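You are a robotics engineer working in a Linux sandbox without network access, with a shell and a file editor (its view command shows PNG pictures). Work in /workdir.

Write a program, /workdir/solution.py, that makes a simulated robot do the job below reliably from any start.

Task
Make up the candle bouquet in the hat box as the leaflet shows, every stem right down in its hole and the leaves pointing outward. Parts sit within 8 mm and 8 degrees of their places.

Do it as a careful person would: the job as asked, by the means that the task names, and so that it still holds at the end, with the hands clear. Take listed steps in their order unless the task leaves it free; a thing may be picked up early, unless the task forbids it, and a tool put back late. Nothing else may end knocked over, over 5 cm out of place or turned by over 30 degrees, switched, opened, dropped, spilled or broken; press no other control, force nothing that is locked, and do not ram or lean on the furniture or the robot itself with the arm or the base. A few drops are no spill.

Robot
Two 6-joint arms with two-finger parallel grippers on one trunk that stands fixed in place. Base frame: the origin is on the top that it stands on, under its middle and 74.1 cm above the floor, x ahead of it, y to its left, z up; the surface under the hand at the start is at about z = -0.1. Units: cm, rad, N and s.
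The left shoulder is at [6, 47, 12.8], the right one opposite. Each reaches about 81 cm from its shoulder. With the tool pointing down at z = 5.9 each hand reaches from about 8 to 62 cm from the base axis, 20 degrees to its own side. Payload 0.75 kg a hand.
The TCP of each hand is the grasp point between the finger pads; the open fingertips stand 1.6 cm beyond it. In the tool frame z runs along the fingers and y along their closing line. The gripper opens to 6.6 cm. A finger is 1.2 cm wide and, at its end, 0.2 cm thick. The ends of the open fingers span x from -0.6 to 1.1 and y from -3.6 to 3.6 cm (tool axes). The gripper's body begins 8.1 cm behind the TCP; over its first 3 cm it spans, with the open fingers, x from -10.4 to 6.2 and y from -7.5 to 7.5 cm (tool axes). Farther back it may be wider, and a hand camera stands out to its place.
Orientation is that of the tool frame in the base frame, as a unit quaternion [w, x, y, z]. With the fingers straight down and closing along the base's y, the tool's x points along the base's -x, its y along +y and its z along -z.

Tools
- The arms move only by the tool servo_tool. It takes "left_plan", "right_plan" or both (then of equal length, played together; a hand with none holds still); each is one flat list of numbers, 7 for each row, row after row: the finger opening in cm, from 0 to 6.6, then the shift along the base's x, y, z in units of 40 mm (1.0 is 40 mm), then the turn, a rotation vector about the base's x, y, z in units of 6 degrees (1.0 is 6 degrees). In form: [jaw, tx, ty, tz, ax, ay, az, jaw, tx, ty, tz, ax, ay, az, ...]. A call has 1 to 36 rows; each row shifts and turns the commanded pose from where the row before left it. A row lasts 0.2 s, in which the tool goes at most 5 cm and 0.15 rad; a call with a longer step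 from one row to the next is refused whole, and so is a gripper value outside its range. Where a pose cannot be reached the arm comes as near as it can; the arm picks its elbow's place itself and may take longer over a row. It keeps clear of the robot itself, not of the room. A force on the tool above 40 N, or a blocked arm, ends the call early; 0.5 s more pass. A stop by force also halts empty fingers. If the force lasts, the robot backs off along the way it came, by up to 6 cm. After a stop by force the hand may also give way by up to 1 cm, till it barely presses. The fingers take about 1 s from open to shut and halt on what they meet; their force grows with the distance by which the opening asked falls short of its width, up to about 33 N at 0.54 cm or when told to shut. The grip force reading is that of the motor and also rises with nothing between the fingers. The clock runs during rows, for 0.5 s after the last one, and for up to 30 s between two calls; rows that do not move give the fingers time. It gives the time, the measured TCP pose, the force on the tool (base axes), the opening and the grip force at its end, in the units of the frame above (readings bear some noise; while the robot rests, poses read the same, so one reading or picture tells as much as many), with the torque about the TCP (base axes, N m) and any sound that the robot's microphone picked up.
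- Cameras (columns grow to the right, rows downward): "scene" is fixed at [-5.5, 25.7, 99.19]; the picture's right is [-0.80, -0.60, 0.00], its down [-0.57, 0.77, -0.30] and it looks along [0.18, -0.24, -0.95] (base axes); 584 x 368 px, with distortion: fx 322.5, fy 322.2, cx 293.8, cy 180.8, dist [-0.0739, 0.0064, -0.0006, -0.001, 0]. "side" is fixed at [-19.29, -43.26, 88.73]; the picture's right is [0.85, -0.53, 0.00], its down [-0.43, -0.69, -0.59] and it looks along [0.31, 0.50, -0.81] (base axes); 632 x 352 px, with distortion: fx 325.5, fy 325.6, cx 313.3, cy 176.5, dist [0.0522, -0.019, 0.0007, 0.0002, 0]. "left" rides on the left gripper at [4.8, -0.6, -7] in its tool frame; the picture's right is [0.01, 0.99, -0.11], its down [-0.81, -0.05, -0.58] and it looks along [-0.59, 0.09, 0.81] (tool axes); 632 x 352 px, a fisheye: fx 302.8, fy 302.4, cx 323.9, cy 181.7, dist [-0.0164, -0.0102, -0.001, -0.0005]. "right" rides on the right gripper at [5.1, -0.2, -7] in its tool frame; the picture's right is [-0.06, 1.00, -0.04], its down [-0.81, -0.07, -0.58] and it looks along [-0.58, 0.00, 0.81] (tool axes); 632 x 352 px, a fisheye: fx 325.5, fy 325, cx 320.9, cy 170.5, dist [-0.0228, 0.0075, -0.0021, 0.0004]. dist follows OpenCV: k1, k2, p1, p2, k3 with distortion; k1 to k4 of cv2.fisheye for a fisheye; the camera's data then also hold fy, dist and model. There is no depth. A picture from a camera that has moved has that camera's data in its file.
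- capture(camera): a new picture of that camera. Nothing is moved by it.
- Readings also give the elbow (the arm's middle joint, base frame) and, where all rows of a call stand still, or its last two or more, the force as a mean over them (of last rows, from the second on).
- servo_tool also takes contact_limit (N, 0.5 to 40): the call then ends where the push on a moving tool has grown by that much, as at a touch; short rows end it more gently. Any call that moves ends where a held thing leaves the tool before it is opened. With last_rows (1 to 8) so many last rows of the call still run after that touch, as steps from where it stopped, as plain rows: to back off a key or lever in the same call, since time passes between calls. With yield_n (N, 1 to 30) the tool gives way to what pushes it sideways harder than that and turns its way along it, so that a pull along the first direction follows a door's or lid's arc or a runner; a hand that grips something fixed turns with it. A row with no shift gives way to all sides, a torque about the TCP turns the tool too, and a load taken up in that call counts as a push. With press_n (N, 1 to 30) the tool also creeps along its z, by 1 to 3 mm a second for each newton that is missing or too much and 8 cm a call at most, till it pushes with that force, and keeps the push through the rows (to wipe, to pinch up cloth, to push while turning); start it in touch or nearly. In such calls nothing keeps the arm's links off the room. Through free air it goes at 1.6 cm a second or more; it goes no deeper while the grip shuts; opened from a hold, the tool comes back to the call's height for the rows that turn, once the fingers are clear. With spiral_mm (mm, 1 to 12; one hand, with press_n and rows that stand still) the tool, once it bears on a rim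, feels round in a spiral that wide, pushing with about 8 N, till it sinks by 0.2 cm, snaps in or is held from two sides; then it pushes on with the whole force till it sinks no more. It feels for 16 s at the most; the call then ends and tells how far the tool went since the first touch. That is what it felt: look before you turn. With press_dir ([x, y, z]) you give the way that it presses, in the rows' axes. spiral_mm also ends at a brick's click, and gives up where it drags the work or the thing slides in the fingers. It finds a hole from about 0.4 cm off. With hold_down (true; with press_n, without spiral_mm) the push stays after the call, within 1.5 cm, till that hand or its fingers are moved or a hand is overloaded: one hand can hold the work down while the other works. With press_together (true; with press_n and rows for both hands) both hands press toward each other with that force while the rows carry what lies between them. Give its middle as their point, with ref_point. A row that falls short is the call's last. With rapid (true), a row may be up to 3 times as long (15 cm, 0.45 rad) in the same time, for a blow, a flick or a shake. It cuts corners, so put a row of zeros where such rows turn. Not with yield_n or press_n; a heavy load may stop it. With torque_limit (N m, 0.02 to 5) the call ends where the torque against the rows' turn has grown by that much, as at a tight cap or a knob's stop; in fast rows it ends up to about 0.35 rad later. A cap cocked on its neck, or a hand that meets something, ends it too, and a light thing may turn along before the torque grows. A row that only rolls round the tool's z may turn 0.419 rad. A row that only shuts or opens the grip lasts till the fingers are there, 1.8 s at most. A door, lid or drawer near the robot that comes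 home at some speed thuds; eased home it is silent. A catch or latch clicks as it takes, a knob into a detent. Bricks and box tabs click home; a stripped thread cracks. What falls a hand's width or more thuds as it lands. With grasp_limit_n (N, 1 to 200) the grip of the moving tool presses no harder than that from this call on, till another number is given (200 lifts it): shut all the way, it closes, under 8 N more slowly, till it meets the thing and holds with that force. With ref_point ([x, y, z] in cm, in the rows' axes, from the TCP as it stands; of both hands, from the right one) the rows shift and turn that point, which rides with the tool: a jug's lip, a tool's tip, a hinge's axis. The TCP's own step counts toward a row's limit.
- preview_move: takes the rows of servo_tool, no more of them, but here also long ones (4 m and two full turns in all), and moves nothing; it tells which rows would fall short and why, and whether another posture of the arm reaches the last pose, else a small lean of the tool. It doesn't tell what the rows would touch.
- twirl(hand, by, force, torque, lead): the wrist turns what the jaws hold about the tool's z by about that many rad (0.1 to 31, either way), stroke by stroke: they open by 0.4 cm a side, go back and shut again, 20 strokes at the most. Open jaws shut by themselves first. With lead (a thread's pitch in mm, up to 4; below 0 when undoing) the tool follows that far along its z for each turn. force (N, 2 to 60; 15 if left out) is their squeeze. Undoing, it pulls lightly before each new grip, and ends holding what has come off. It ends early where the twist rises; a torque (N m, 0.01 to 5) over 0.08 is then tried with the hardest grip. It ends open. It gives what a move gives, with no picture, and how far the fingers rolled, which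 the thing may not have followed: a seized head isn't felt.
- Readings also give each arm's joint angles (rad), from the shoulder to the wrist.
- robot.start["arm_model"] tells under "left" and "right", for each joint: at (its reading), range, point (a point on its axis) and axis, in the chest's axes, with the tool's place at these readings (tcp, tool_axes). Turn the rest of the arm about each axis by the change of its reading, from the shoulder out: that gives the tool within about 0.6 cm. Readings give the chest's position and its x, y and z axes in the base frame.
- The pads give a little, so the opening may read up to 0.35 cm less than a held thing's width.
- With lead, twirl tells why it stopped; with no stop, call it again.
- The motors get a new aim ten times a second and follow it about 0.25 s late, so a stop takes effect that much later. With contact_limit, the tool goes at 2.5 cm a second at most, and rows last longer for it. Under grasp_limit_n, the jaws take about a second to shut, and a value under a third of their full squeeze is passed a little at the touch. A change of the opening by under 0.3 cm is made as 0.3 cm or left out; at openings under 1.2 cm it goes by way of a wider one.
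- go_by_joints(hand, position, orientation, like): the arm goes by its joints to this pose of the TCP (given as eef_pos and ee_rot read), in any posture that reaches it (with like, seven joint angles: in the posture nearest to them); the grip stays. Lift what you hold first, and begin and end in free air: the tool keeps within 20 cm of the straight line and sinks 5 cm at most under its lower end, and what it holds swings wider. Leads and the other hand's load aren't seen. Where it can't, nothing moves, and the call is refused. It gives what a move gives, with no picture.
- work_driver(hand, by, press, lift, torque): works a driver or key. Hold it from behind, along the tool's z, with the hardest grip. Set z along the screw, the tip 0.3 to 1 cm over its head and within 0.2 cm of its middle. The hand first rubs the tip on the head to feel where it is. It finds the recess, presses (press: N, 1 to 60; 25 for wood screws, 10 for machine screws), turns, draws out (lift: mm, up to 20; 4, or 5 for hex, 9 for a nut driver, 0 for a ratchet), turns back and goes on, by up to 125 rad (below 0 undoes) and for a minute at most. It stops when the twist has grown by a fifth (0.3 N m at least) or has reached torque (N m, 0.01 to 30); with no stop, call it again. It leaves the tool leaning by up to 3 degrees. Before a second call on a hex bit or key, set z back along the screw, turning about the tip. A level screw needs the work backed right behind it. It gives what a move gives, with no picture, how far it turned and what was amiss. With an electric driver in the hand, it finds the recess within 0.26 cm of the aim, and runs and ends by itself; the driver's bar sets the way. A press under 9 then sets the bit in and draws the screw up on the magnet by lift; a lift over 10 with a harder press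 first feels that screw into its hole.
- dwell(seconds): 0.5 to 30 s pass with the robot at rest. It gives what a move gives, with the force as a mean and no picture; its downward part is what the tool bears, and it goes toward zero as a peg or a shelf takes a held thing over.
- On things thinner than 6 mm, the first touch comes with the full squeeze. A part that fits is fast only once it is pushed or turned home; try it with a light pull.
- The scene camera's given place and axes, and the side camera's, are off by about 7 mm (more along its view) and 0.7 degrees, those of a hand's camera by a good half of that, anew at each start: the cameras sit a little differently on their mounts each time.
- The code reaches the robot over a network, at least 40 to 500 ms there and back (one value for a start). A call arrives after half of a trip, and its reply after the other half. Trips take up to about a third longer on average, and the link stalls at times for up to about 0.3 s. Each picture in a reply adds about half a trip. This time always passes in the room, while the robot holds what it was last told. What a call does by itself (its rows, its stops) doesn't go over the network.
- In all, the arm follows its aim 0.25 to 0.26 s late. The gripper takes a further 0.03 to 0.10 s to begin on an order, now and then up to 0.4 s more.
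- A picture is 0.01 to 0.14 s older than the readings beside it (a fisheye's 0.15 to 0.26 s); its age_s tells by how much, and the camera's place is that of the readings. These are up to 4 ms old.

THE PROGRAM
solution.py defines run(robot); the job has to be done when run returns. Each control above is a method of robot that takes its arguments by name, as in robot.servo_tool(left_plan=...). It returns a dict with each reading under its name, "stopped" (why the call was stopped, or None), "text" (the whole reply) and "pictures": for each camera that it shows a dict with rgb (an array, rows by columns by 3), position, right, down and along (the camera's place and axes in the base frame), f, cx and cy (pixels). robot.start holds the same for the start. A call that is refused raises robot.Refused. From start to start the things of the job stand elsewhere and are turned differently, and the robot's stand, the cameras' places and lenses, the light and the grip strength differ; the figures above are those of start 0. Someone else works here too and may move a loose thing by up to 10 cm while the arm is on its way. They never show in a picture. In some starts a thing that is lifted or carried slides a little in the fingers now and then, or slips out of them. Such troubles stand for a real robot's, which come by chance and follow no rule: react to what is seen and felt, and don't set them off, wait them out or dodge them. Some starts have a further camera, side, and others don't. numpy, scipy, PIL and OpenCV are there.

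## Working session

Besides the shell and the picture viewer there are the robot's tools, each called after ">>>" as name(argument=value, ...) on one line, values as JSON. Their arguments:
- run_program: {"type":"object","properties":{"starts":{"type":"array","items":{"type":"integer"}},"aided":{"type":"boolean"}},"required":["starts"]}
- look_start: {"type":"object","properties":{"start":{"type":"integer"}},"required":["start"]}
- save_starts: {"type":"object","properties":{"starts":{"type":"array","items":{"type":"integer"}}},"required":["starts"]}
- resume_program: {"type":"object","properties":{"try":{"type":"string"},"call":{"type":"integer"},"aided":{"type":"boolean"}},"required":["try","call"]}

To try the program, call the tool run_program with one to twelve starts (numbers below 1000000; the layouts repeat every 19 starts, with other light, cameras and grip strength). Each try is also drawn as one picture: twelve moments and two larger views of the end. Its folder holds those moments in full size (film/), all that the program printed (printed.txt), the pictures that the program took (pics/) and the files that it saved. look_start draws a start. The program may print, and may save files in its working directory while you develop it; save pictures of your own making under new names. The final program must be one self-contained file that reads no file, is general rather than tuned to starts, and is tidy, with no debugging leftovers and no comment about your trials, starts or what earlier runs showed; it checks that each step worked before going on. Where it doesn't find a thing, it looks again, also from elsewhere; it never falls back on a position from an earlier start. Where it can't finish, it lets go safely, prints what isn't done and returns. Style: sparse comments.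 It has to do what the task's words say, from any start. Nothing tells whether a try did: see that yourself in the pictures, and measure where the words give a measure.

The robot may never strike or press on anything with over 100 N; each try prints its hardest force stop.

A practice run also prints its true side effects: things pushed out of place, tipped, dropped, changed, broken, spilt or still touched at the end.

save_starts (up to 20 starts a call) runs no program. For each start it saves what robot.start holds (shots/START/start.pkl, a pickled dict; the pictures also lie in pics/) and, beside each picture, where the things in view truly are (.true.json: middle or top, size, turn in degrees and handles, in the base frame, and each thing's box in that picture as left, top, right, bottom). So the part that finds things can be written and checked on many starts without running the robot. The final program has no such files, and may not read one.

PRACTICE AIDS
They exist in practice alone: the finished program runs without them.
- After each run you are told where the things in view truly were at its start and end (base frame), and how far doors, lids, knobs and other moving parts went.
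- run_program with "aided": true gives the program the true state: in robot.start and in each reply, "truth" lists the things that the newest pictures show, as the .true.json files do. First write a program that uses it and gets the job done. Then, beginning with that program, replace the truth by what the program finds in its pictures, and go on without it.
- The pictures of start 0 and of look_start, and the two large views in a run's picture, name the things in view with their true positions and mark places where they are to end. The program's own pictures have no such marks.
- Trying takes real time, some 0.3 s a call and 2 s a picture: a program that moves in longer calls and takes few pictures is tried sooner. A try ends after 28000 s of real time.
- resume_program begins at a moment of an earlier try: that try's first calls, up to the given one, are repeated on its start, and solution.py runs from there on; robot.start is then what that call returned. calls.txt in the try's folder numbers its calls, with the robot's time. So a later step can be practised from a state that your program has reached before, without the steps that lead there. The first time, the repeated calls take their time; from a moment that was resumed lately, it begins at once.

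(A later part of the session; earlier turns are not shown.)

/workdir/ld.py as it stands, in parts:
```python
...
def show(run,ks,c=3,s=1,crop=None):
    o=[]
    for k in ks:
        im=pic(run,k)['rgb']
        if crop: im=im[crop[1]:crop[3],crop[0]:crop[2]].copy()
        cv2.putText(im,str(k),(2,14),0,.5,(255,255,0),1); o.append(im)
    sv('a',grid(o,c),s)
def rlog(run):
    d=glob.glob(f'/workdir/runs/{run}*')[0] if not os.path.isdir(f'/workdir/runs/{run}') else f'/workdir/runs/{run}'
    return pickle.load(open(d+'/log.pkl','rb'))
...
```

```bash
cd /workdir && cat src/c_arm.py src/d_plan.py src/dev.py src/chaos.py; cat ld.py
```

```text
# ---------------------------------------------------------------- the arms

def finger_edges(opening, sign):
    """Three edges that outline a fingertip for the hand camera, in the tool frame."""
    y = opening / 2
    return np.array([[(1.13, y + 0.83, 0.1), (0.83, y + 0.18, 1.6)],
                     [(0.83, y, 1.6), (-0.16, y, 1.6)],
                     [(-0.16, y, 1.6), (-1.23, y + 0.29, -1.4)]]) * (1, sign, 1)


def finger_hull(opening, sign):
    corners = [(x, opening / 2 + y, z)
               for z, xs, ys in ((1.6, (-0.2, 0.85), (0, 0.2)),
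                                 (-3.0, (-1.8, 2.2), (0.3, 3.2)),
                                 (-6.5, (-2.4, 2.4), (0.1, 3.5)))
               for x in xs for y in ys]
    return np.array(corners) * (1, sign, 1)


class Arm:
    """One arm with its camera. Poses are true ones: readings plus the calibrated errors."""

    def __init__(self, robot, side):
        self.robot, self.side = robot, side
        self.sign = 1 if side == "left" else -1
        model = robot.start["arm_model"][side]
        chest = np.array(robot.start["chest position"])
        self.shoulder = chest + model["point"][1]
        self.error = np.zeros(12)  # joint offsets, then the camera's shift and turn on its mount
        self.slack = np.zeros(6)
        self.balance = np.ones(3, np.float32)
        self.jaw = OPEN
        self.box = self.rack = None
        self.tip = None  # of the held stem, in the tool frame
        self.note(robot.start)
        self.lens = view = View(robot.start["pictures"][side])
        axes = Rotation.from_matrix(np.array(model["tool_axes"]).T).as_matrix()
        self.mount = axes.T @ (view.place - chest - model["tcp"]), axes.T @ view.axes

    def forward(self, q):
        axes = rot_z(q[0]) @ rot_y(q[1])
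        elbow = self.shoulder + axes @ UPPER_ARM
        axes = axes @ rot_y(q[2])
        wrist = elbow + FOREARM * axes[:, 2]
        axes = axes @ rot_z(q[3]) @ rot_y(q[4]) @ rot_z(q[5])
        return wrist + HAND * axes[:, 2], axes

    def inverse(self, place, axes):
        wrist = place - HAND * axes[:, 2] - self.shoulder
        d, upper = norm(wrist), norm(UPPER_ARM)
        crook = np.arctan2(UPPER_ARM[0], UPPER_ARM[2])
        at_shoulder = np.arccos(min((upper ** 2 + d * d - FOREARM ** 2) / (2 * upper * d), 1))
        at_elbow = np.arccos(min((d * d - upper ** 2 - FOREARM ** 2) / (2 * upper * FOREARM), 1))
        q = [bearing(wrist), np.arccos(wrist[2] / d) - at_shoulder - crook, at_elbow + crook]
        m = (rot_z(q[0]) @ rot_y(q[1] + q[2])).T @ axes
        return np.array(q + [np.arctan2(m[1, 2], m[0, 2]), np.arccos(np.clip(m[2, 2], -1, 1)),
                             np.arctan2(m[2, 1], -m[2, 0])])

    def note(self, reply):
        q = np.delete(reply[self.side + "_joint angles"], 2)
        q[[0, 3, 5]] *= -self.sign
        # The place is read more finely than the joints are.
        place = self.forward(q)[0]
        slope = np.array([self.forward(q + 1e-5 * e)[0] - place for e in np.eye(6)]).T / 1e-5
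        miss = reply[self.side + "_eef_pos"] - place
        self.reading = q + slope.T @ np.linalg.solve(slope @ slope.T + 60 * np.eye(3), miss)
        self.width = reply[self.side + "_grip_width"]
        self.force = np.array(reply[self.side + "_contact_force"])

    @property
    def joints(self):
        return self.reading + self.error[:6]

    @property
    def pose(self):
        return self.forward(self.joints)

    @property
    def lowest(self):
        return FINGERTIPS if self.tip is None else self.tip

    def camera_on_tool(self, error=None):
        error = self.error if error is None else error
        return self.mount[0] + error[6:9], turn(error[9:12]) @ self.mount[1]

    def sight(self, pixel, distance):
        """The point of the tool frame that shows at a pixel."""
        offset, facing = self.camera_on_tool()
        return offset + distance * facing @ (self.lens.rays(np.array(pixel)) @ self.lens.axes)

    def aim(self, view, error=None):
        """Give a picture of this hand its true camera pose."""
        error = self.error if error is None else error
        place, axes = view.tool = self.forward(view.reading + error[:6])
        offset, facing = self.camera_on_tool(error)
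        view.place, view.axes = place + axes @ offset, axes @ facing
        return view

    def look(self):
        view = View(self.robot.capture(camera=self.side)["pictures"][self.side])
        view.rgb = view.rgb * self.balance
        axes = view.axes @ self.mount[1].T
        view.reading = (self.inverse(view.place - axes @ self.mount[0], axes) + self.reading) / 2
        place, axes = self.aim(view).tool
        for sign in (1, -1):
            hull = finger_hull(self.width, sign)
            hull = (hull[:, None] + hull[None]).reshape(-1, 3) / 2
            outline = cv2.convexHull(view.project(place + hull @ axes.T).round().astype(np.int32))
            cv2.fillConvexPoly(view.clear, outline, 0)
        view.clear = cv2.erode(view.clear, np.ones((5, 5)))
        return view

    def balance_colours(self, view):
        """Take out the camera's colour cast, going by the foam of the empty box."""
        pixels = view.project(plane_grid(self.box.pose[:3], 4, 4, 0.5))
        if not view.shows(pixels).any():
            raise Trouble("the foam isn't to be seen")
        red, blue = tints(np.median(sample(view.rgb, pixels[view.shows(pixels)]), 0))
        gains = np.exp(np.clip([FOAM_TINT - red, 0, FOAM_TINT - blue], -0.2, 0.2))
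        self.balance *= gains
        view.rgb *= gains

    def send(self, rows, **options):
        for first in range(0, len(rows), 36):
            plan = [float(value) for row in rows[first:first + 36] for value in row]
            try:
                reply = self.robot.servo_tool(**{self.side + "_plan": plan}, **options)
            except self.robot.Refused as refusal:
                raise Trouble(refusal) from refusal
            self.note(reply)
            if self.tip is not None and self.jaw == 0 and (
                    "left the tool" in (reply["stopped"] or "") or self.width < 0.25):
                raise Slipped
            if reply["stopped"]:
                raise Trouble(reply["stopped"])

    def follow(self, path, step, rest=1):
        """Run along path(0..1), which gives true joint angles, leading each joint by its play."""
        count = 2
        while True:
            share = np.linspace(0, 1, count + 1)
            share -= 0.5 * np.sin(2 * np.pi * share) / (2 * np.pi)
            wanted = np.array([path(s) for s in share]) - self.error[:6]
            wanted[0] = self.reading
            shifts, turns = self.steps(wanted)
            excess = max(norm(shifts).max() / step, norm(turns).max() / 0.115)
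            if excess <= 1:
                break
            count = max(count + 1, int(count * excess))
            if count > 200:
                raise Trouble("no smooth way for the arm")
        sag, play = map(np.array, zip(*map(self.give, wanted)))
        slack = [self.slack]
        for change in np.diff(wanted, axis=0) / play[1:]:
            slack.append(np.clip(slack[-1] + np.clip(10 * change, -1, 1), -1, 1))
        rows = [[self.jaw, *shift / 4, *swing / (6 * DEG)]
                for shift, swing in zip(*self.steps(wanted + sag + play * slack))]
        self.send(rows + rest * [[self.jaw] + 6 * [0]])
        self.slack = np.clip(slack[-1] + (wanted[-1] - self.reading) / play[-1], -1, 1)

    def give(self, q):
        """How far the joints sag behind their aim, and how far friction holds them off it."""
        out = norm((self.forward(q)[0] - self.shoulder)[:2])
        return (np.array([0, 0.002 - 0.00048 * out, -0.007, 0, 0, 0]),
                np.array([0.002, 0.0055 + 0.00024 * out, 0.008, 0.002, 0.0035, 0.003]))

    def steps(self, joints):
        places, axes = map(np.array, zip(*map(self.forward, joints)))
        return np.diff(places, axis=0), turn_vector(axes[1:] @ axes[:-1].transpose(0, 2, 1))

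    def where(self, point):
        place, axes = self.pose
        return place + axes @ point

    def reach(self, point, target, axes):
        """Joints that put a point of the hand on target, tilting about it as little as needed."""
        across = level(bearing(target - self.shoulder) + np.pi / 2)

        def joints(tilt):
            tilted = turn(tilt * across) @ axes
            return self.inverse(target - tilted @ point, tilted)

        def least_tilt(spare, most):
            for tilt in np.linspace(0, most, 19):
                if spare(joints(tilt)) >= 0:
                    return tilt and brentq(lambda less: spare(joints(less)), 0, tilt, xtol=1e-4)
            raise Trouble("out of reach")

        def near_spare(q):
            return q[1] - SHOULDER_BACK

        def far_spare(q):
            return max(min(q[2] - ELBOW_STRAIGHT, WRIST_BENT - q[4]), -near_spare(q))

        q = joints(least_tilt(near_spare, 0.9) or least_tilt(far_spare, -0.9))
        q[4] = min(q[4], WRIST_BENT)
        return q

    def swing(self, point, target, axes):
        """Go by the joints, with the point changing its height evenly."""
        start, end, height = self.joints, self.reach(point, target, axes), self.where(point)[2]
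        end[5] = np.clip(end[5], -ROLL_END, ROLL_END)

        def path(s):
            place, axes = self.forward(start + s * (end - start))
            place[2] = height + s * (target[2] - height) - axes[2] @ point
            return self.inverse(place, axes)

        self.follow(path, 3.7)

    def slide(self, point, target, axes, step=2.5, rest=1):
        """Move a point of the hand in a straight line."""
        start, facing = self.where(point), self.pose[1]
        swing = turn_vector(axes @ facing.T)
        rest_of_tilt = self.joints - self.reach(point, start, facing)

        def path(s):
            turned = turn(min(1.5 * s, 1) * swing) @ facing
            return self.reach(point, start + s * (target - start), turned) + (1 - s) * rest_of_tilt

        self.follow(path, step, rest)

    def settle(self, point, target, axes, across=0.1, height=0.2):
        """Nudge the hand, against the joints' friction, until a point of it is on target."""
        axes = self.forward(self.reach(point, target, axes))[1]
        for _ in range(7):
            miss, facing = target - self.where(point), self.pose[1]
            askew = norm(turn_vector(axes @ facing.T)) > 1.0 * DEG
            log('      settle', miss, norm(turn_vector(axes @ facing.T)) / DEG)
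            if norm(miss[:2]) < across and abs(miss[2]) < height and not askew:
                return
            self.slide(point, target - 0.15 * miss, axes if askew else facing, rest=0)
        if norm(target - self.where(point)) > 2 * (across + height):
            raise Trouble("the hand doesn't get to its place")

    def set_jaw(self, opening, **options):
        self.jaw = opening
        self.send(3 * [[opening] + 6 * [0]], **options)

    def let_go(self, opening):
        self.tip = None
        self.set_jaw(opening)

    def find_fingertips(self, views):
        """Where the open fingertips show, as (point in the tool frame, pixel) pairs."""
        image = blur(np.mean([view.rgb[..., 1] for view in views], 0), 0.7)
        offset, facing = self.camera_on_tool()
        share = np.linspace(0.1, 0.9, 9)[:, None, None]
        found = []
        for sign in (1, -1):
            edges = finger_edges(OPEN, sign)
            points = edges[:, 0] * (1 - share) + edges[:, 1] * share
            rim = views[0].pixels((points - offset) @ facing)
            outward = unit(rim[-1] - rim[0])[:, ::-1] * (-sign, sign)
            shift = np.zeros(2)
            for reach, step, gap in ((45, 1.0, 2.0), (1.5, 0.1, 1.0)):
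                shifts = shift + plane_grid(np.zeros(3), reach, reach, step)[..., :2]
                at = shifts[:, :, None, None] + rim
                contrast = sample(image, at + gap * outward) - sample(image, at - gap * outward)
                shift = shifts[peak(contrast.sum((2, 3)))]
            found.append((edges[1].mean(0), rim[4, 1] + shift))
        return found

    def calibrate(self, sightings, fingertips=()):
        """Fit the arm's errors and its boards to sightings (view, board, pixels, hole numbers)."""
        boards = [board for board in (self.box, self.rack) if board]
        spread = np.array([0.035, 0.012, 0.012] + 3 * [0.035] + 3 * [0.4] + 3 * [0.008]
                          + len(boards) * [5, 5, 1, 1])
        poses = np.concatenate([board.pose for board in boards])

        def misses(x):
            holes = {board: board.holes(pose) for board, pose in zip(boards, x[12:].reshape(-1, 4))}
            offset, facing = self.camera_on_tool(x)
            return ([self.aim(view, x).project(holes[board][numbers]) - pixels
                     for view, board, pixels, numbers in sightings]
                    + [2 * (sightings[0][0].pixels((point - offset) @ facing) - pixel)
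                       for point, pixel in fingertips])

        def residuals(x):
            drift = 0.5 * (x - np.r_[np.zeros(12), poses]) / spread
            return np.concatenate([drift] + [miss.ravel() for miss in misses(x)])

        fit = least_squares(residuals, np.r_[self.error, poses], loss="soft_l1", x_scale=spread,
                            max_nfev=40).x
        worst = max(np.median(norm(miss)) for miss in misses(fit)[:len(sightings)])
        log('   fit', len(sightings[-1][2]), fit[12:16], worst)
        if worst > 3:
            raise Trouble("the pictures of the holes don't agree")
        self.error = fit[:12]
        for board, pose in zip(boards, fit[12:].reshape(-1, 4)):
            board.pose = pose


# ---------------------------------------------------------------- choosing grips

@dataclass(eq=False)
class Stem:
    kind: Kind
    arm: Arm
    slot: int
    blade: float = 0.0  # a leaf's direction against its rack
    failed_holes: tuple = ()


@dataclass
class Move:
    cost: float
    stem: Stem
    hole: int
    lean: float
    take_side: float  # the camera's side against the rack
    put_side: float  # and against the box
    beside: float = -1.3  # how far beside its hole the tip was last looked at
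    view: View = None  # the latest picture of the stem in the fingers
    lost: bool = False  # whether it may have slid there unseen
    missed: bool = False


def stem_balls(kind, tip, blade):
    """Balls (x, y, z, radius) that fill out an upright stem."""
    balls = [(0, 0, height, radius) for height, radius in kind.head]
    if kind is LEAF:
        points = blade_points((1.5, 2.5, 3.5, 4.2), (-0.6, 0.6)) @ rot_z(blade).T
        balls += [(*point, 0.7) for point in points]
    else:
        balls.append((0, 0, kind.top - 0.6, 0.6))
    return np.array(balls) + (*tip, 0)


def hand_points(arm, opening):
    """Points on the outside of the fingers, the camera and the gripper's body."""
    fingers = [(x, sign * (opening / 2 + y), 1.6 - h)
               for h in np.arange(0, 6.1, 1.0) for sign in (1, -1)
               for x in (-0.2 - 0.36 * h, 0.3, 0.85 + 0.3 * h) for y in (0.08 * h, 0.2 + 0.47 * h)]
    camera = arm.camera_on_tool()[0] + list(itertools.product((-0.6, 1.5), (-0.8, 0.8), (0.6,)))
    rail = list(itertools.product((-3.5, -0.5, 2.5), np.linspace(-7.5, 7.5, 9), (-7, -10)))
    bracket = list(itertools.product((-10.5, -7), (-2.5, 0, 2.5), (-8.5, -14)))
    return np.vstack([fingers, camera, rail, bracket])


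def pose_cost(arm, kind, tip, axes, rise, points, balls):
    """How awkward it is to hold an upright stem at tip and to raise it from there."""
    place = tip + kind.grip_height * UP - axes @ kind.grip_point
    q = arm.inverse(place + rise * UP, axes)
    gap = (norm((place + points @ axes.T)[:, None] - balls[:, :3]) - balls[:, 3]).min()
    spares = np.array([(q[1] - SHOULDER_BACK) / 0.05, (q[2] - ELBOW_STRAIGHT) / 0.6,
                       (WRIST_BENT - q[4]) / 0.13, (ROLL_END - abs(q[5])) / 0.12, gap / 1.0])
    return 4 * (np.maximum(1 - spares, 0) ** 2).sum() + 20 * (spares < 0).sum() + 0.03 * q[5] ** 2


def plan_moves(stem, holes, balls):
    """For each hole, the lean and the sides from which a stem is best taken and put in."""
    arm, kind = stem.arm, stem.kind
    wide, narrow = hand_points(arm, wide_opening(kind)), hand_points(arm, release_opening(kind))

    @functools.cache
    def take(side, lean):
        axes = hand_axes(arm.rack.pose[3] + side, lean)
        return pose_cost(arm, kind, arm.rack.bottoms()[stem.slot], axes, RACK_DEPTH, wide, balls)

    def put(hole, side, lean):
        axes = hand_axes(arm.box.pose[3] + side, lean)
        return pose_cost(arm, kind, arm.box.bottoms()[hole], axes, BOX_DEPTH + 1, narrow, balls)

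    def options(hole):
        outward = np.angle(BOX_HOLES[hole])
        sides = np.arange(-180, 180, 15) * DEG
        for extra in range(-4, 17, 2):
            lean = kind.lean + extra * DEG
            cost = (extra / (3 if extra < 0 else 5)) ** 2 + 5 * stem.failed_holes.count(hole)
            if kind is LEAF:
                # The blade is frail, so it has to point out between the fingers.
                for skew in np.arange(-20, 21, 5) * DEG:
                    taken, placed = stem.blade + np.pi + skew, outward + np.pi + skew
                    effort = (skew / (10 * DEG)) ** 2 + take(taken, lean) + put(hole, placed, lean)
                    yield Move(cost + effort, stem, hole, lean, taken, placed)
            else:
                # From outside the bouquet the camera sees the hole past the other flowers.
                taking, taken = min((take(side, lean), side) for side in sides)
                putting, aside = min(
                    (put(hole, outward + side, lean) + (hole > 0) * (side / (30 * DEG)) ** 2, side)
                    for side in sides if hole == 0 or abs(side) < 80 * DEG)
                yield Move(cost + taking + putting, stem, hole, lean, taken, outward + aside)

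    return [min(options(hole), key=lambda move: move.cost) for hole in holes]


def wide_opening(kind):
    return min(kind.grip_width + 3.2, OPEN)


def release_opening(kind):
    return 3.6 if kind is LEAF else kind.grip_width + 1.4


# ================================================================ development harness
import pickle as _pickle, traceback as _tb, time as _time
np.set_printoptions(suppress=True, precision=2, linewidth=200)
_LOG = {'calls': [], 'views': [], 'txt': [], 'obj': [], 'np': 0}
def log(*a):
    _LOG['txt'].append('[%d p%d] ' % (len(_LOG['calls']), _LOG.get('np', 0) - 1) + ' '.join(str(round(float(x), 2)) if isinstance(x, (float, np.floating)) else str(x) for x in a))
def keep(tag, *a):
    import copy
    _LOG['obj'].append((tag, _LOG.get('np', 0) - 1, copy.deepcopy(a)))
class _Rec:
    def __init__(s, robot): s.r = robot; s.start = robot.start; s.Refused = robot.Refused; s.truth = robot.start.get('truth'); s.keys = set(robot.start)
    def __getattr__(s, name):
        def f(**k):
            r = getattr(s.r, name)(**k)
            d = {a: b for a, b in r.items() if a not in ('pictures', 'text')}
            d['pictures'] = {c: {a: b for a, b in p.items() if a != 'rgb'} for c, p in r['pictures'].items()}
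            _LOG['np'] = _LOG.get('np', 0) + len(r['pictures'])
            _LOG['calls'].append((name, k, d))
            if r.get('truth'): s.truth = r['truth']
            odd = {a: b for a, b in r.items() if a not in s.keys and 'allow a turn' not in a and a not in ('taken', 'stops so far') and 'so far' not in a and 'mean force' not in a}
            if (odd or r['stopped']) and name != 'preview_move': log('ODD', odd, r['stopped'])
            return r
        return f
_look = Arm.look
def _look2(self):
    v = _look(self)
    _LOG['views'].append((_LOG['np'] - 1, self.side, v.place, v.axes, v.tool, self.width, v.reading, self.error.copy()))
    return v
Arm.look = _look2
_run = run
def run(robot):
    t = _time.time(); c = _time.process_time()
    _LOG['start'] = {a: b for a, b in robot.start.items()}
    try:
        _run(_Rec(robot))
    except Exception:
        log(_tb.format_exc()); print(_tb.format_exc()[-100:])
    log('real', _time.time() - t, 'cpu', _time.process_time() - c)
    if not getattr(robot, '__dict__', {}).get('offline'):
        _pickle.dump(_LOG, open('log.pkl', 'wb')); open('log.txt', 'w').write('\n'.join(_LOG['txt']) + '\n')

def check(robot, arm, move):
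    T = getattr(robot, 'truth', None)
    if not T or move.stem.kind is WHITE: return
    b = [t for t in T if t['name'] == 'hat box'] or [t for t in robot.start['truth'] if t['name'] == 'hat box']; b = b[0]
    yaw = arm.box.pose[3] + wrap((b['yaw'] + 90) * DEG - arm.box.pose[3], 72 * DEG)
    h = arm.box.holes((*b['centre'], yaw))[move.hole]; a = yaw + np.angle(BOX_HOLES[move.hole])
    if move.stem.kind is LEAF: h = h + 2.05 * level(a)
    t = min([t for t in T if t['name'] != 'hat box'], key=lambda t: norm(np.array(t['centre'])[:2] - h[:2]))
    log('   TRUE', t['name'], np.array(t['centre'])[:2] - h[:2], 'foot', t['foot_top_z'][0] - b['foot_top_z'][0], 'tilt', t['tilt'], 'yaw', wrap(t['yaw'] * DEG - a) / DEG if move.stem.kind is LEAF else '', 'box', b['centre'], b['yaw'])

def _trouble(self, *a):
    Exception.__init__(self, *a); log('RETRY', *a)
Trouble.__init__ = _trouble


_rng = np.random.default_rng(1)
_pi, _ins, _st = Florist.press_in, Florist.insert, Florist.sight_tip
def _press(self, arm, axes, hole, full):
    if _rng.random() < 0.2:
        for d in (0.6, 1.2, _rng.uniform(1.6, 2.6)):
            arm.slide(arm.tip, hole - d * UP, axes, 0.5, rest=0)
            r = hole[2] - arm.where(arm.tip)[2]
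            log('   in', d, arm.where(arm.tip) - hole, arm.force)
            if r < d - 0.45 or arm.force[2] > 8: return r
        log('CHAOS early', r)
        return r
    return _pi(self, arm, axes, hole, full)
def insert(self, move):
    if not hasattr(move, 'dice'):
        move.dice = _rng.random()
        if move.dice > 0.9 or len(self.filled) in (13, 15):
            d = np.r_[_rng.uniform(2, 9) * level(_rng.uniform(0, 7)), _rng.normal() * 0.2]; log('CHAOS box', d, move.stem.arm.box.pose)
            for a in self.arms: a.box.pose += d
    _ins(self, move)
def sight_tip(self, move, *a):
    h = _st(self, move, *a)
    if _rng.random() < 0.5 and not hasattr(move, 'm'):
        move.m = 1; d = np.array([_rng.choice((-1, 1)) * _rng.uniform(0.3, 0.9), _rng.uniform(-0.3, 0.3), 0]); log('CHAOS tip', d)
        move.stem.arm.tip = move.stem.arm.tip + d
    return h
Florist.press_in, Florist.insert, Florist.sight_tip = _press, insert, sight_tip
_init = Florist.__init__
def _init2(self, robot):
    global _rng
    _rng = np.random.default_rng(int(1000 * abs(robot.start['left_eef_pos'][0]))); _init(self, robot)
Florist.__init__ = _init2
import pickle, json, numpy as np, cv2, glob
def st(i): return pickle.load(open(f'shots/{i}/start.pkl','rb'))
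def tr(i):
    out=[]
    for f in glob.glob(f'shots/{i}/pics/*.true.json'):
        for t in json.load(open(f))['things']:
            if not any(t['name']==o['name'] and t.get('centre')==o.get('centre') for o in out): out.append(t)
    return out
def sv(n,rgb,s=1):
    if s!=1: rgb=cv2.resize(rgb,None,fx=s,fy=s,interpolation=cv2.INTER_CUBIC)
    cv2.imwrite(f'/workdir/v/{n}.png',rgb[...,::-1] if rgb.ndim==3 else rgb)
def grid(ims,c):
    h=max(i.shape[0] for i in ims); w=max(i.shape[1] for i in ims)
    r=(len(ims)+c-1)//c
    o=np.zeros((r*h,c*w,3),np.uint8)
    for k,i in enumerate(ims): o[k//c*h:k//c*h+i.shape[0],k%c*w:k%c*w+i.shape[1]]=i if i.ndim==3 else i[...,None]
    return o
import os
def pics(run):
    d=glob.glob(f'/workdir/runs/{run}*')[0] if not os.path.isdir(f'/workdir/runs/{run}') else f'/workdir/runs/{run}'
    return sorted([f for f in glob.glob(d+'/pics/*.png') if int(os.path.basename(f).split('_')[0])>0],key=lambda f:int(os.path.basename(f).split('_')[0]))
def pic(run,k):
    f=pics(run)[k]; p=json.load(open(f[:-3]+'json')); p['rgb']=cv2.imread(f)[...,::-1].copy(); return p
def show(run,ks,c=3,s=1,crop=None):
    o=[]
    for k in ks:
        im=pic(run,k)['rgb']
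        if crop: im=im[crop[1]:crop[3],crop[0]:crop[2]].copy()
        cv2.putText(im,str(k),(2,14),0,.5,(255,255,0),1); o.append(im)
    sv('a',grid(o,c),s)
def rlog(run):
    d=glob.glob(f'/workdir/runs/{run}*')[0] if not os.path.isdir(f'/workdir/runs/{run}') else f'/workdir/runs/{run}'
    return pickle.load(open(d+'/log.pkl','rb'))
def rview(S,run,k,L=None):
    L=L or rlog(run); v=S.View(pic(run,k))
    for r in L['views']:
        if r[0]==k: v.side,v.place,v.axes,v.tool,v.width,v.reading,v.error=r[1:]
    return v
def mview(S,run,k,L):
    v=rview(S,run,k,L); P,A=v.tool
    for sg in (1,-1):
        h=S.finger_hull(v.width,sg); h=(h[:,None]+h[None]).reshape(-1,3)/2
        cv2.fillConvexPoly(v.clear,cv2.convexHull(v.project(P+h@A.T).round().astype(np.int32)),0)
    v.clear=cv2.erode(v.clear,np.ones((5,5))); return v
```

```bash
cd /workdir && head -90 runs/025_start1998/log.txt | cut -c1-220; ls runs/025_start1998 runs/025_start1998/film
```

```text
[4 p1]    spot [19.5  -6.25  6.1 ] 0.82
[6 p2]    fit 13 [17.94 -6.06  5.68  0.03] 0.15
[8 p3]    fit 16 [17.87 -6.12  5.59  0.02] 0.28
[10 p4]    fit 10 [17.68 -6.23  5.49  0.01] 0.31
[12 p5]    fit 11 [17.63 -6.29  5.41  0.01] 0.3
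[14 p6]    fit 11 [17.62 -6.29  5.17  0.02] 0.34
[16 p7]    fit 10 [17.64 -6.23  5.4   0.01] 0.51
[18 p8]    fit 11 [17.62 -6.26  5.44  0.01] 0.57
[20 p9]    fit 13 [17.62 -6.25  5.44  0.01] 0.58
[20 p9]    fit 13 [17.63 -6.24  5.45  0.01] 0.59
[30 p14] rack [ 9.69 25.2   2.95  0.18] 22 22 8
[30 p14]    fit 7 [17.65 -6.23  5.51  0.  ] 0.59
[30 p14] CAL left [17.65 -6.23  5.51  0.  ] [ 9.73 25.22  3.06  0.19] [-0.01  0.07  0.22 -1.12  1.18  1.28] [-0.03 -0.08  0.01] [-0.28  0.12  0.29]
[33 p16]    spot [19.5  -6.25  6.1 ] 0.82
[35 p17]    fit 15 [17.89 -5.95  5.71  0.  ] 0.16
[37 p18]    fit 16 [17.92 -6.21  5.75  0.01] 0.23
[39 p19]    fit 12 [17.76 -6.03  5.62  0.02] 0.32
[41 p20]    fit 13 [17.76 -5.92  5.41  0.01] 0.31
[43 p21]    fit 13 [17.7  -5.9   5.46  0.01] 0.29
[45 p22]    fit 12 [17.71 -5.88  5.54  0.01] 0.29
[47 p23]    fit 14 [17.72 -5.88  5.55  0.01] 0.29
[49 p24]    fit 16 [17.73 -5.92  5.51  0.02] 0.47
[49 p24]    fit 16 [17.76 -5.89  5.6   0.02] 0.45
[59 p29] rack [ 11.53 -27.45   3.1    0.  ] 25 26 8
[59 p29]    fit 7 [17.77 -5.88  5.64  0.02] 0.63
[59 p29] CAL right [17.77 -5.88  5.64  0.02] [ 11.53 -27.47   3.12  -0.01] [ 0.   -0.04  0.34  0.92  0.89 -1.26] [-0.11  0.09 -0.09] [ 0.06 -0.38  0.39]
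[59 p29] stock l0.71 l0.67 b0.93 l0.72 r0.94 b1.00 r0.97 r0.98 l0.70 l0.68 b0.98 b0.99 r0.99 b0.99 r0.98 w0.60
[59 p29] MOVE leaf right slot 1 hole 9 cost 0.27 [  16.    -0.7 -180. ]
[61 p30]    there 0.7
[61 p30]    track 3 [0 1 2] [0.04 0.05] 0.09
[65 p31]    track 2 [0 1] [-0.03  0.05] 0.07
[65 p31]       settle [0.09 0.03 0.02] 0.31
[66 p31]    width 0.97
[70 p32] ODD {'heard': 'thud', 'stopped in row 4 (right hand)': 'the held thing left the tool; the commanded pose is now the measured one'} stopped in row 4 (right hand): the held thing left the tool; the commanded pose 
[70 p32] SLIPPED
[74 p34]    blade 56.0 0.12 1.2
[76 p35]    stands 0.12
[78 p36] MOVE leaf right slot 0 hole 10 cost 11.04 [  26.    18.8 -160. ]
[80 p37]    there 0.0
[80 p37]    track 4 []  0.0
[90 p42] rack [ -4.63 -24.53   3.12   0.2 ] 23 26 8
[90 p42] RETRY a leaf isn't in its slot
[92 p43]    there 0.72
[92 p43]    track 2 [1 0] [-0.02 -0.04] 0.08
[96 p44]    track 2 []  0.0
[96 p44] RETRY the rack doesn't stay in its place
[99 p45]    there 0.31
[99 p45]    track 3 []  0.0
[109 p50] rack [ -6.15 -24.41   3.12   0.42] 22 23 8
[109 p50] RETRY a leaf isn't in its slot
[109 p50] FAILED
[109 p50] MOVE leaf right slot 0 hole 6 cost 0.11 [  16.    -1.2 -180. ]
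[111 p51]    there 0.73
[111 p51]    track 3 [1 0 3] [-0.01  0.09] 0.1
[115 p52]    track 2 [1 0] [-0.04 -0.  ] 0.06
[115 p52]       settle [ 0.02 -0.05 -0.07] 0.24
[116 p52]    width 0.96
[122 p54]    track 6 [ 7 10  1 11 15  6] [ 0.01 -0.04] 0.08
[122 p54]    rim 0.2 0.04
[125 p55]    head [0.08 0.   0.29] [0.05 0.01 0.3  0.02] 0.6 0.52 0
[125 p55]    track 4 [ 1 11 15  6] [0. 0.] 0.03
[125 p55]    tip 0.39 [ 0.05 -0.05 -0.02] [292.53  80.83]
[126 p55]       settle [ 0.02 -0.06  0.1 ] 0.27
[127 p55]    in 0.6 [ 0.05  0.04 -0.39] [0.7 0.7 1.5]
[128 p55]    in 1.2 [ 0.01  0.03 -1.12] [1.2 1.7 2.6]
[129 p55]    in 2.0 [ 0.04  0.04 -1.98] [-0.2  1.3  2.8]
[130 p55]    in 3.4 [ 0.04  0.04 -3.4 ] [-1.5  2.5  9.3]
[131 p56]    head [-0.01  0.   -0.02] [ 0.    0.01 -0.03  0.08] 0.95 0.92 1
[131 p56]    depth 3.38 False
[133 p57]    blade 9.5 0.77 0.0
[133 p57]       settle [-0.01 -0.04 -0.02] 0.0
[137 p58]    blade -1.0 0.8 0.0
[139 p59]    stands 0.78
[139 p59] MOVE leaf left slot 0 hole 8 cost 0.92 [  16.     -1.15 -180.  ]
[143 p60]    there 0.74
[143 p60]    track 2 [1 0] [-0.02  0.03] 0.05
[147 p61]    track 2 [1 0] [ 0.04 -0.03] 0.06
[147 p61]       settle [ 0.06 -0.02  0.12] 0.77
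[148 p61]    width 0.97
[153 p63]    track 5 [13  8  9  3 12] [ 0.06 -0.04] 0.09
[153 p63]    rim 0.1 0.07
[156 p64]    head [0.24 0.02 0.82] [-0.02  0.03  0.89 -0.04] 0.76 0.45 0
[156 p64]    track 1 [8] [-0.05  0.02] 0.06
[156 p64]    tip 0.77 [ 0.06 -0.13 -0.01] [327.46  39.89]
[157 p64]       settle [ 0.04 -0.04 -0.  ] 0.25
[158 p64]    in 0.6 [ 0.05 -0.03 -0.42] [-0.2 -0.6  3.1]
[159 p64]    in 1.2 [ 0.05 -0.04 -1.2 ] [ 1.3 -1.6  2.5]
[160 p64]    in 2.0 [ 0.08 -0.04 -2.12] [ 0.7 -1.5  2.1]
[161 p64]    in 3.4 [-0.02 -0.06 -3.31] [ 3.3 -4.6 14.4]
[162 p65]    head [-0.02  0.   -0.06] [ 0.04 -0.02 -0.07  0.04] 0.91 0.89 1
runs/025_start1998:
calls.txt
film
film.png
log.pkl
log.txt
pics
printed.txt
solution.py

runs/025_start1998/film:
00_0s.png
01_36s.png
02_74s.png
03_106s.png
04_155s.png
05_217s.png
06_301s.png
07_426s.png
08_585s.png
09_685s.png
10_808s.png
11_932s.png
```

```bash
cd /workdir && sed -n 58,112p runs/025_start1998/calls.txt | cut -c1-250; python - <<'E'
from ld import *
show('025_start1998',[30,31,32,33,34,35,36,37,38,43,44,45],3,0.8)
E
```

```text
58 121.3 s servo_tool
59 121.4 s capture
60 128.7 s servo_tool
61 128.8 s capture
62 130.2 s servo_tool
63 131.9 s servo_tool
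64 133.7 s servo_tool
65 133.8 s capture
66 135.6 s servo_tool
67 135.7 s capture
68 138.1 s servo_tool
69 140.1 s servo_tool
70 142.1 s servo_tool
71 143.8 s servo_tool
72 145.4 s servo_tool
73 145.6 s capture
74 145.8 s capture
75 148.0 s servo_tool
76 148.2 s capture
77 150.9 s servo_tool
78 151.0 s capture
79 154.8 s servo_tool
80 154.9 s capture
81 160.9 s servo_tool
82 161.0 s capture
83 163.6 s servo_tool
84 163.7 s capture
85 166.3 s servo_tool
86 166.4 s capture
87 170.6 s servo_tool
88 170.7 s capture
89 174.1 s servo_tool
90 174.3 s capture
91 176.7 s servo_tool
92 176.8 s capture
93 178.8 s servo_tool
94 180.4 s servo_tool
95 182.3 s servo_tool
96 182.4 s capture
97 184.4 s servo_tool
98 186.2 s servo_tool
99 186.4 s capture
100 192.3 s servo_tool
101 192.5 s capture
102 194.3 s servo_tool
103 194.4 s capture
104 196.9 s servo_tool
105 197.1 s capture
106 201.2 s servo_tool
107 201.4 s capture
108 204.8 s servo_tool
109 204.9 s capture
110 209.4 s servo_tool
111 209.6 s capture
112 210.9 s servo_tool
```

View /workdir/v/a.png

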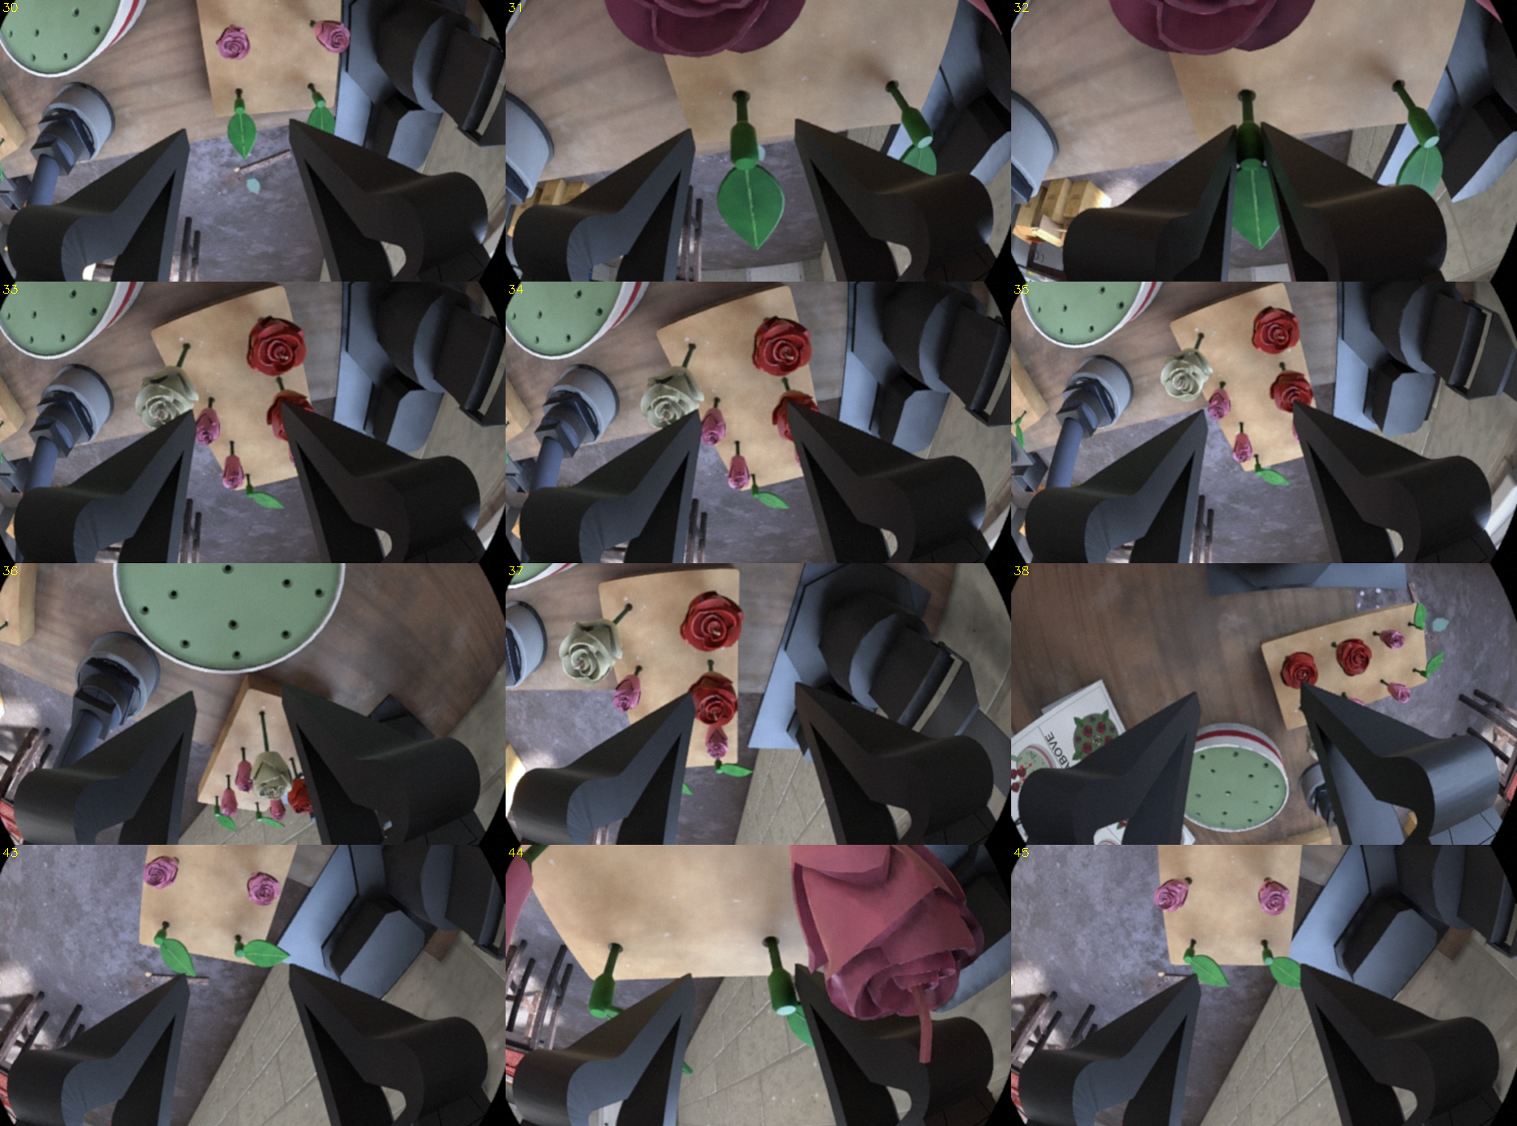

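View /workdir/runs/025_start1998/film.png

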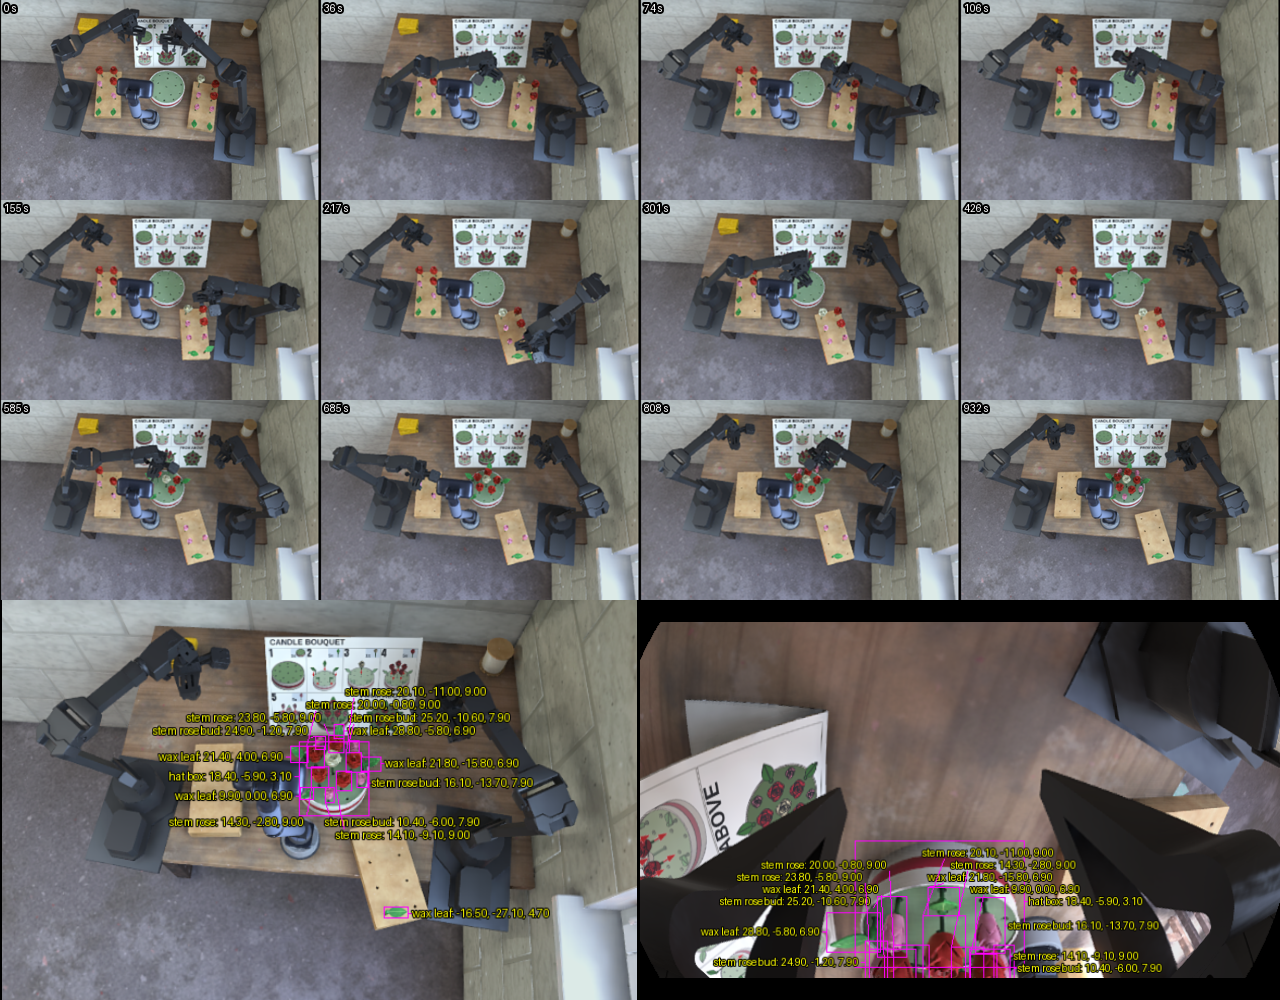

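```bash
cd /workdir && python - <<'E'
from ld import *
np.set_printoptions(suppress=True, precision=2, linewidth=200)
L=rlog('025_start1998')
for i in list(range(62,72))+list(range(112,121)):
    n,k,d=L['calls'][i]
    if n=='capture': continue
    rows=np.array(k.get('right_plan',k.get('left_plan'))).reshape(-1,7)
    print(i+1,len(rows),rows[:,1:4].sum(0)*4,rows[:,4:].sum(0)*6,'|',d['right_eef_pos'],d['right_contact_force'],d['right_moment'],d['right_grip_width'],d['right_gripper_force'],d.get('heard'),d['right_joint angles'])
n,k,d=L['calls'][67]; print(np.array(k['right_plan']).reshape(-1,7)*[1,4,4,4,6,6,6])
n,k,d=L['calls'][68]; print(np.array(k['right_plan']).reshape(-1,7)*[1,4,4,4,6,6,6])
n,k,d=L['calls'][69]; print(np.array(k['right_plan']).reshape(-1,7)*[1,4,4,4,6,6,6])
E
grep -n "MOVE leaf right" -A16 runs/024_start1998/log.txt | cut -c1-170 | head -60
```

```text
63 5 [ 0.14 -0.02 -8.48] [-0.07  0.21  0.04] | [1.71, -22.94, 12.41] [-1.2, 0.3, 2.6] [-0.12, -0.04, 0.02] 4.2 0.0 None [1.536, -0.333, 0.0, 2.293, 0.283, 1.18, -1.676]
64 6 [-0.14  0.02 -5.04] [-0.04  0.13  0.3 ] | [1.52, -22.88, 7.25] [0.6, 0.6, 2.2] [-0.09, 0.0, 0.09] 4.2 0.2 None [1.539, -0.234, 0.0, 2.402, 0.321, 0.983, -1.742]
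66 3 [0. 0. 0.] [0. 0. 0.] | [1.43, -22.89, 7.22] [0.2, 1.2, 1.1] [-0.03, 0.12, 0.03] 0.97 21.6 None [1.538, -0.232, 0.0, 2.402, 0.326, 0.983, -1.749]
68 8 [0.03 0.41 4.87] [ 1.77 -0.08 -0.47] | [1.54, -22.95, 10.76] [0.9, 1.0, -9.9] [0.16, 0.16, -0.07] 0.98 22.1 None [1.538, -0.298, 0.0, 2.325, 0.297, 1.129, -1.693]
69 7 [-0.05 -0.35 15.  ] [-0.99  0.18 -0.47] | [1.57, -22.87, 26.12] [0.1, -3.4, -10.7] [0.12, -0.05, -0.04] 0.9 22.1 None [1.538, -0.396, 0.0, 1.88, 0.264, 1.646, -1.534]
70 11 [ 9.55 20.31  0.65] [ 1.9  -9.71 38.07] | [3.49, -17.2, 26.59] [0.2, 1.2, 2.1] [-0.13, -0.04, 0.0] 0.0 17.4 thud [1.506, -0.202, 0.0, 1.682, 0.225, 1.665, -1.742]
71 3 [0. 0. 0.] [0. 0. 0.] | [3.49, -17.2, 26.59] [0.1, 0.3, 0.6] [0.0, -0.06, 0.03] 3.6 0.1 None [1.506, -0.202, 0.0, 1.682, 0.225, 1.665, -1.742]
72 5 [ 3.74 -6.18 -5.75] [ -0.39  -8.78 -10.08] | [6.99, -23.34, 20.76] [0.6, 5.4, 2.3] [-0.14, 0.05, 0.05] 3.6 0.1 None [1.466, -0.414, 0.0, 2.051, 0.075, 1.489, -1.637]
113 5 [-0.03  0.11 -8.46] [0.08 0.09 0.34] | [-14.06, -31.62, 12.37] [-0.1, -0.2, 3.3] [-0.06, -0.12, 0.05] 4.2 0.1 None [2.293, -0.361, 0.0, 2.321, 0.279, 1.091, -1.339]
114 6 [ 0.04 -0.   -5.01] [0.08 0.08 0.53] | [-14.1, -31.58, 7.38] [-1.0, 1.2, 2.1] [-0.1, -0.05, -0.04] 4.2 0.0 None [2.29, -0.269, 0.0, 2.429, 0.323, 0.895, -1.429]
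116 3 [0. 0. 0.] [0. 0. 0.] | [-14.09, -31.59, 7.34] [-0.4, 0.3, 2.4] [-0.11, -0.05, 0.02] 0.96 21.9 None [2.29, -0.267, 0.0, 2.429, 0.323, 0.895, -1.429]
118 8 [-0.28  0.35  5.  ] [ 1.49  1.24 -0.07] | [-14.13, -31.61, 11.33] [-0.4, -0.4, -4.5] [0.08, 0.09, -0.03] 0.96 21.7 None [2.29, -0.344, 0.0, 2.344, 0.29, 1.051, -1.374]
119 7 [ 0.17 -0.17 14.41] [-0.99 -0.82 -0.52] | [-14.06, -31.57, 26.08] [2.0, -3.0, -3.5] [0.08, 0.11, -0.01] 0.96 21.9 None [2.288, -0.44, 0.0, 1.916, 0.251, 1.545, -1.22]
120 36 [28.96 19.76  0.72] [  -8.73  -11.53 -170.05] | [14.59, -11.7, 26.78] [-0.4, -4.3, -3.5] [0.11, 0.01, 0.0] 0.96 22.3 None [1.375, -0.035, 0.0, 1.484, -0.079, 1.611, 0.822]
121 12 [ 7.61 -0.51  0.2 ] [  1.61  -2.1  -31.43] | [22.08, -12.24, 26.99] [-2.2, -4.3, -3.6] [0.08, 0.01, 0.04] 0.96 22.0 None [1.211, 0.037, 0.0, 1.396, -0.141, 1.635, 1.203]
[[ 0.    0.01  0.33  0.76  1.03 -0.03 -0.16]
 [ 0.    0.01  0.21  0.76  0.74 -0.02 -0.18]
 [ 0.    0.   -0.02  0.6   0.   -0.01 -0.02]
 [ 0.    0.   -0.03  0.73  0.   -0.01 -0.03]
 [ 0.    0.   -0.03  0.73  0.   -0.01 -0.03]
 [ 0.    0.   -0.02  0.6   0.   -0.   -0.02]
 [ 0.    0.   -0.02  0.41  0.   -0.   -0.02]
 [ 0.    0.   -0.01  0.28  0.   -0.   -0.01]]
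[[ 0.    0.04 -0.05  1.24 -0.   -0.11  0.  ]
 [ 0.    0.   -0.08  1.97  0.   -0.02 -0.07]
 [ 0.   -0.   -0.11  2.87  0.   -0.   -0.1 ]
 [ 0.   -0.   -0.13  3.26  0.    0.01 -0.12]
 [ 0.   -0.01 -0.11  2.86  0.    0.02 -0.1 ]
 [ 0.   -0.04  0.01  1.82 -0.35  0.14 -0.06]
 [ 0.   -0.04  0.12  0.98 -0.65  0.15 -0.02]]
[[ 0.    0.46  1.33 -0.09  0.09 -0.73  2.19]
 [ 0.    0.58  1.59  0.05  0.46 -0.92  2.97]
 [ 0.    0.81  2.24  0.08  0.51 -1.1   3.93]
 [ 0.    1.12  2.84  0.1   0.52 -1.36  5.01]
 [ 0.    1.37  3.14  0.12  0.4  -1.46  5.61]
 [ 0.    1.46  2.98  0.12  0.2  -1.36  5.52]
 [ 0.    1.34  2.44  0.1   0.02 -1.1   4.76]
 [ 0.    1.07  1.76  0.08 -0.08 -0.79  3.64]
 [ 0.    0.77  1.17  0.06 -0.11 -0.52  2.55]
 [ 0.    0.58  0.83  0.04 -0.11 -0.37  1.89]
 [ 0.    0.    0.    0.    0.    0.    0.  ]]
28:[59 p29] MOVE leaf right slot 1 hole 9 cost 0.28 [  16.      1.43 -180.  ]
29-[61 p30]    track 3 [0 1 2] [0.04 0.05] 0.1
30-[61 p30]    there 0.7
31-[65 p31]    track 2 [0 1] [0.03 0.02] 0.05
32-[65 p31]    there 0.63
33-[65 p31]       settle [ 0.07  0.01 -0.01] 0.36
34-[66 p31]    width 0.98
35-[71 p33]    track 6 [13  8  9  4 14 10] [ 0.01 -0.03] 0.05
36-[71 p33]    rim 0.22 0.03
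37-[74 p34]    head [-0.12 -0.01  1.19] [-0.06 -0.01  1.17 -0.03] 0.77 0.1 0
38-[74 p34]    track 4 [13  9  4 14] [-0.03  0.04] 0.07
39-[74 p34]    tip 0.67 [ 0.11  0.   -0.04] [292.3   76.41]
40-[75 p34]       settle [-0.03  0.13  0.06] 0.52
41-[76 p34]       settle [-0.02  0.1   0.14] 0.65
42-[77 p34]       settle [-0.03  0.05  0.11] 0.68
43-[78 p34]    in 0.6 [-0.03  0.04 -0.59] [1.2 0.8 2.1]
44-[79 p34]    in 1.2 [ 0.01  0.01 -1.26] [0.9 1.1 2. ]
--
51:[86 p37] MOVE leaf right slot 0 hole 10 cost 10.86 [  26.     19.93 -160.  ]
52-[89 p38]    track 3 [0 1 2] [-0.04 -0.09] 0.15
53-[89 p38]    there 0.74
54-[93 p39]    track 2 [0 1] [ 0.02 -0.03] 0.1
55-[93 p39]    there 0.25
56-[93 p39]       settle [-0.05 -0.11 -0.07] 0.17
57-[94 p39]       settle [ 0.01 -0.11  0.02] 0.21
58-[95 p39]       settle [-0.04 -0.05  0.06] 0.22
59-[96 p39]    width 0.94
60-[102 p41]    track 6 [14  5 10  1 15  6] [-0.01 -0.03] 0.07
61-[102 p41]    rim 0.22 0.03
62-[105 p42]    head [0.33 0.11 0.76] [0.22 0.11 0.82 0.07] 0.63 -0.04 0
63-[105 p42]    track 3 [14 10 15] [0.01 0.03] 0.06
64-[105 p42]    tip 0.57 [ 0.48  0.19 -0.27] [294.46  55.83]
65-[109 p43]    head [-0.11  0.    0.3 ] [-0.23  0.    0.36  0.07] 1.0 0.42 1
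66-[109 p43]    track 2 [10 15] [-0.02 -0.01] 0.03
67-[109 p43]    tip 0.54 [ 0.58  0.17 -0.3 ] [294.03  55.06]
```

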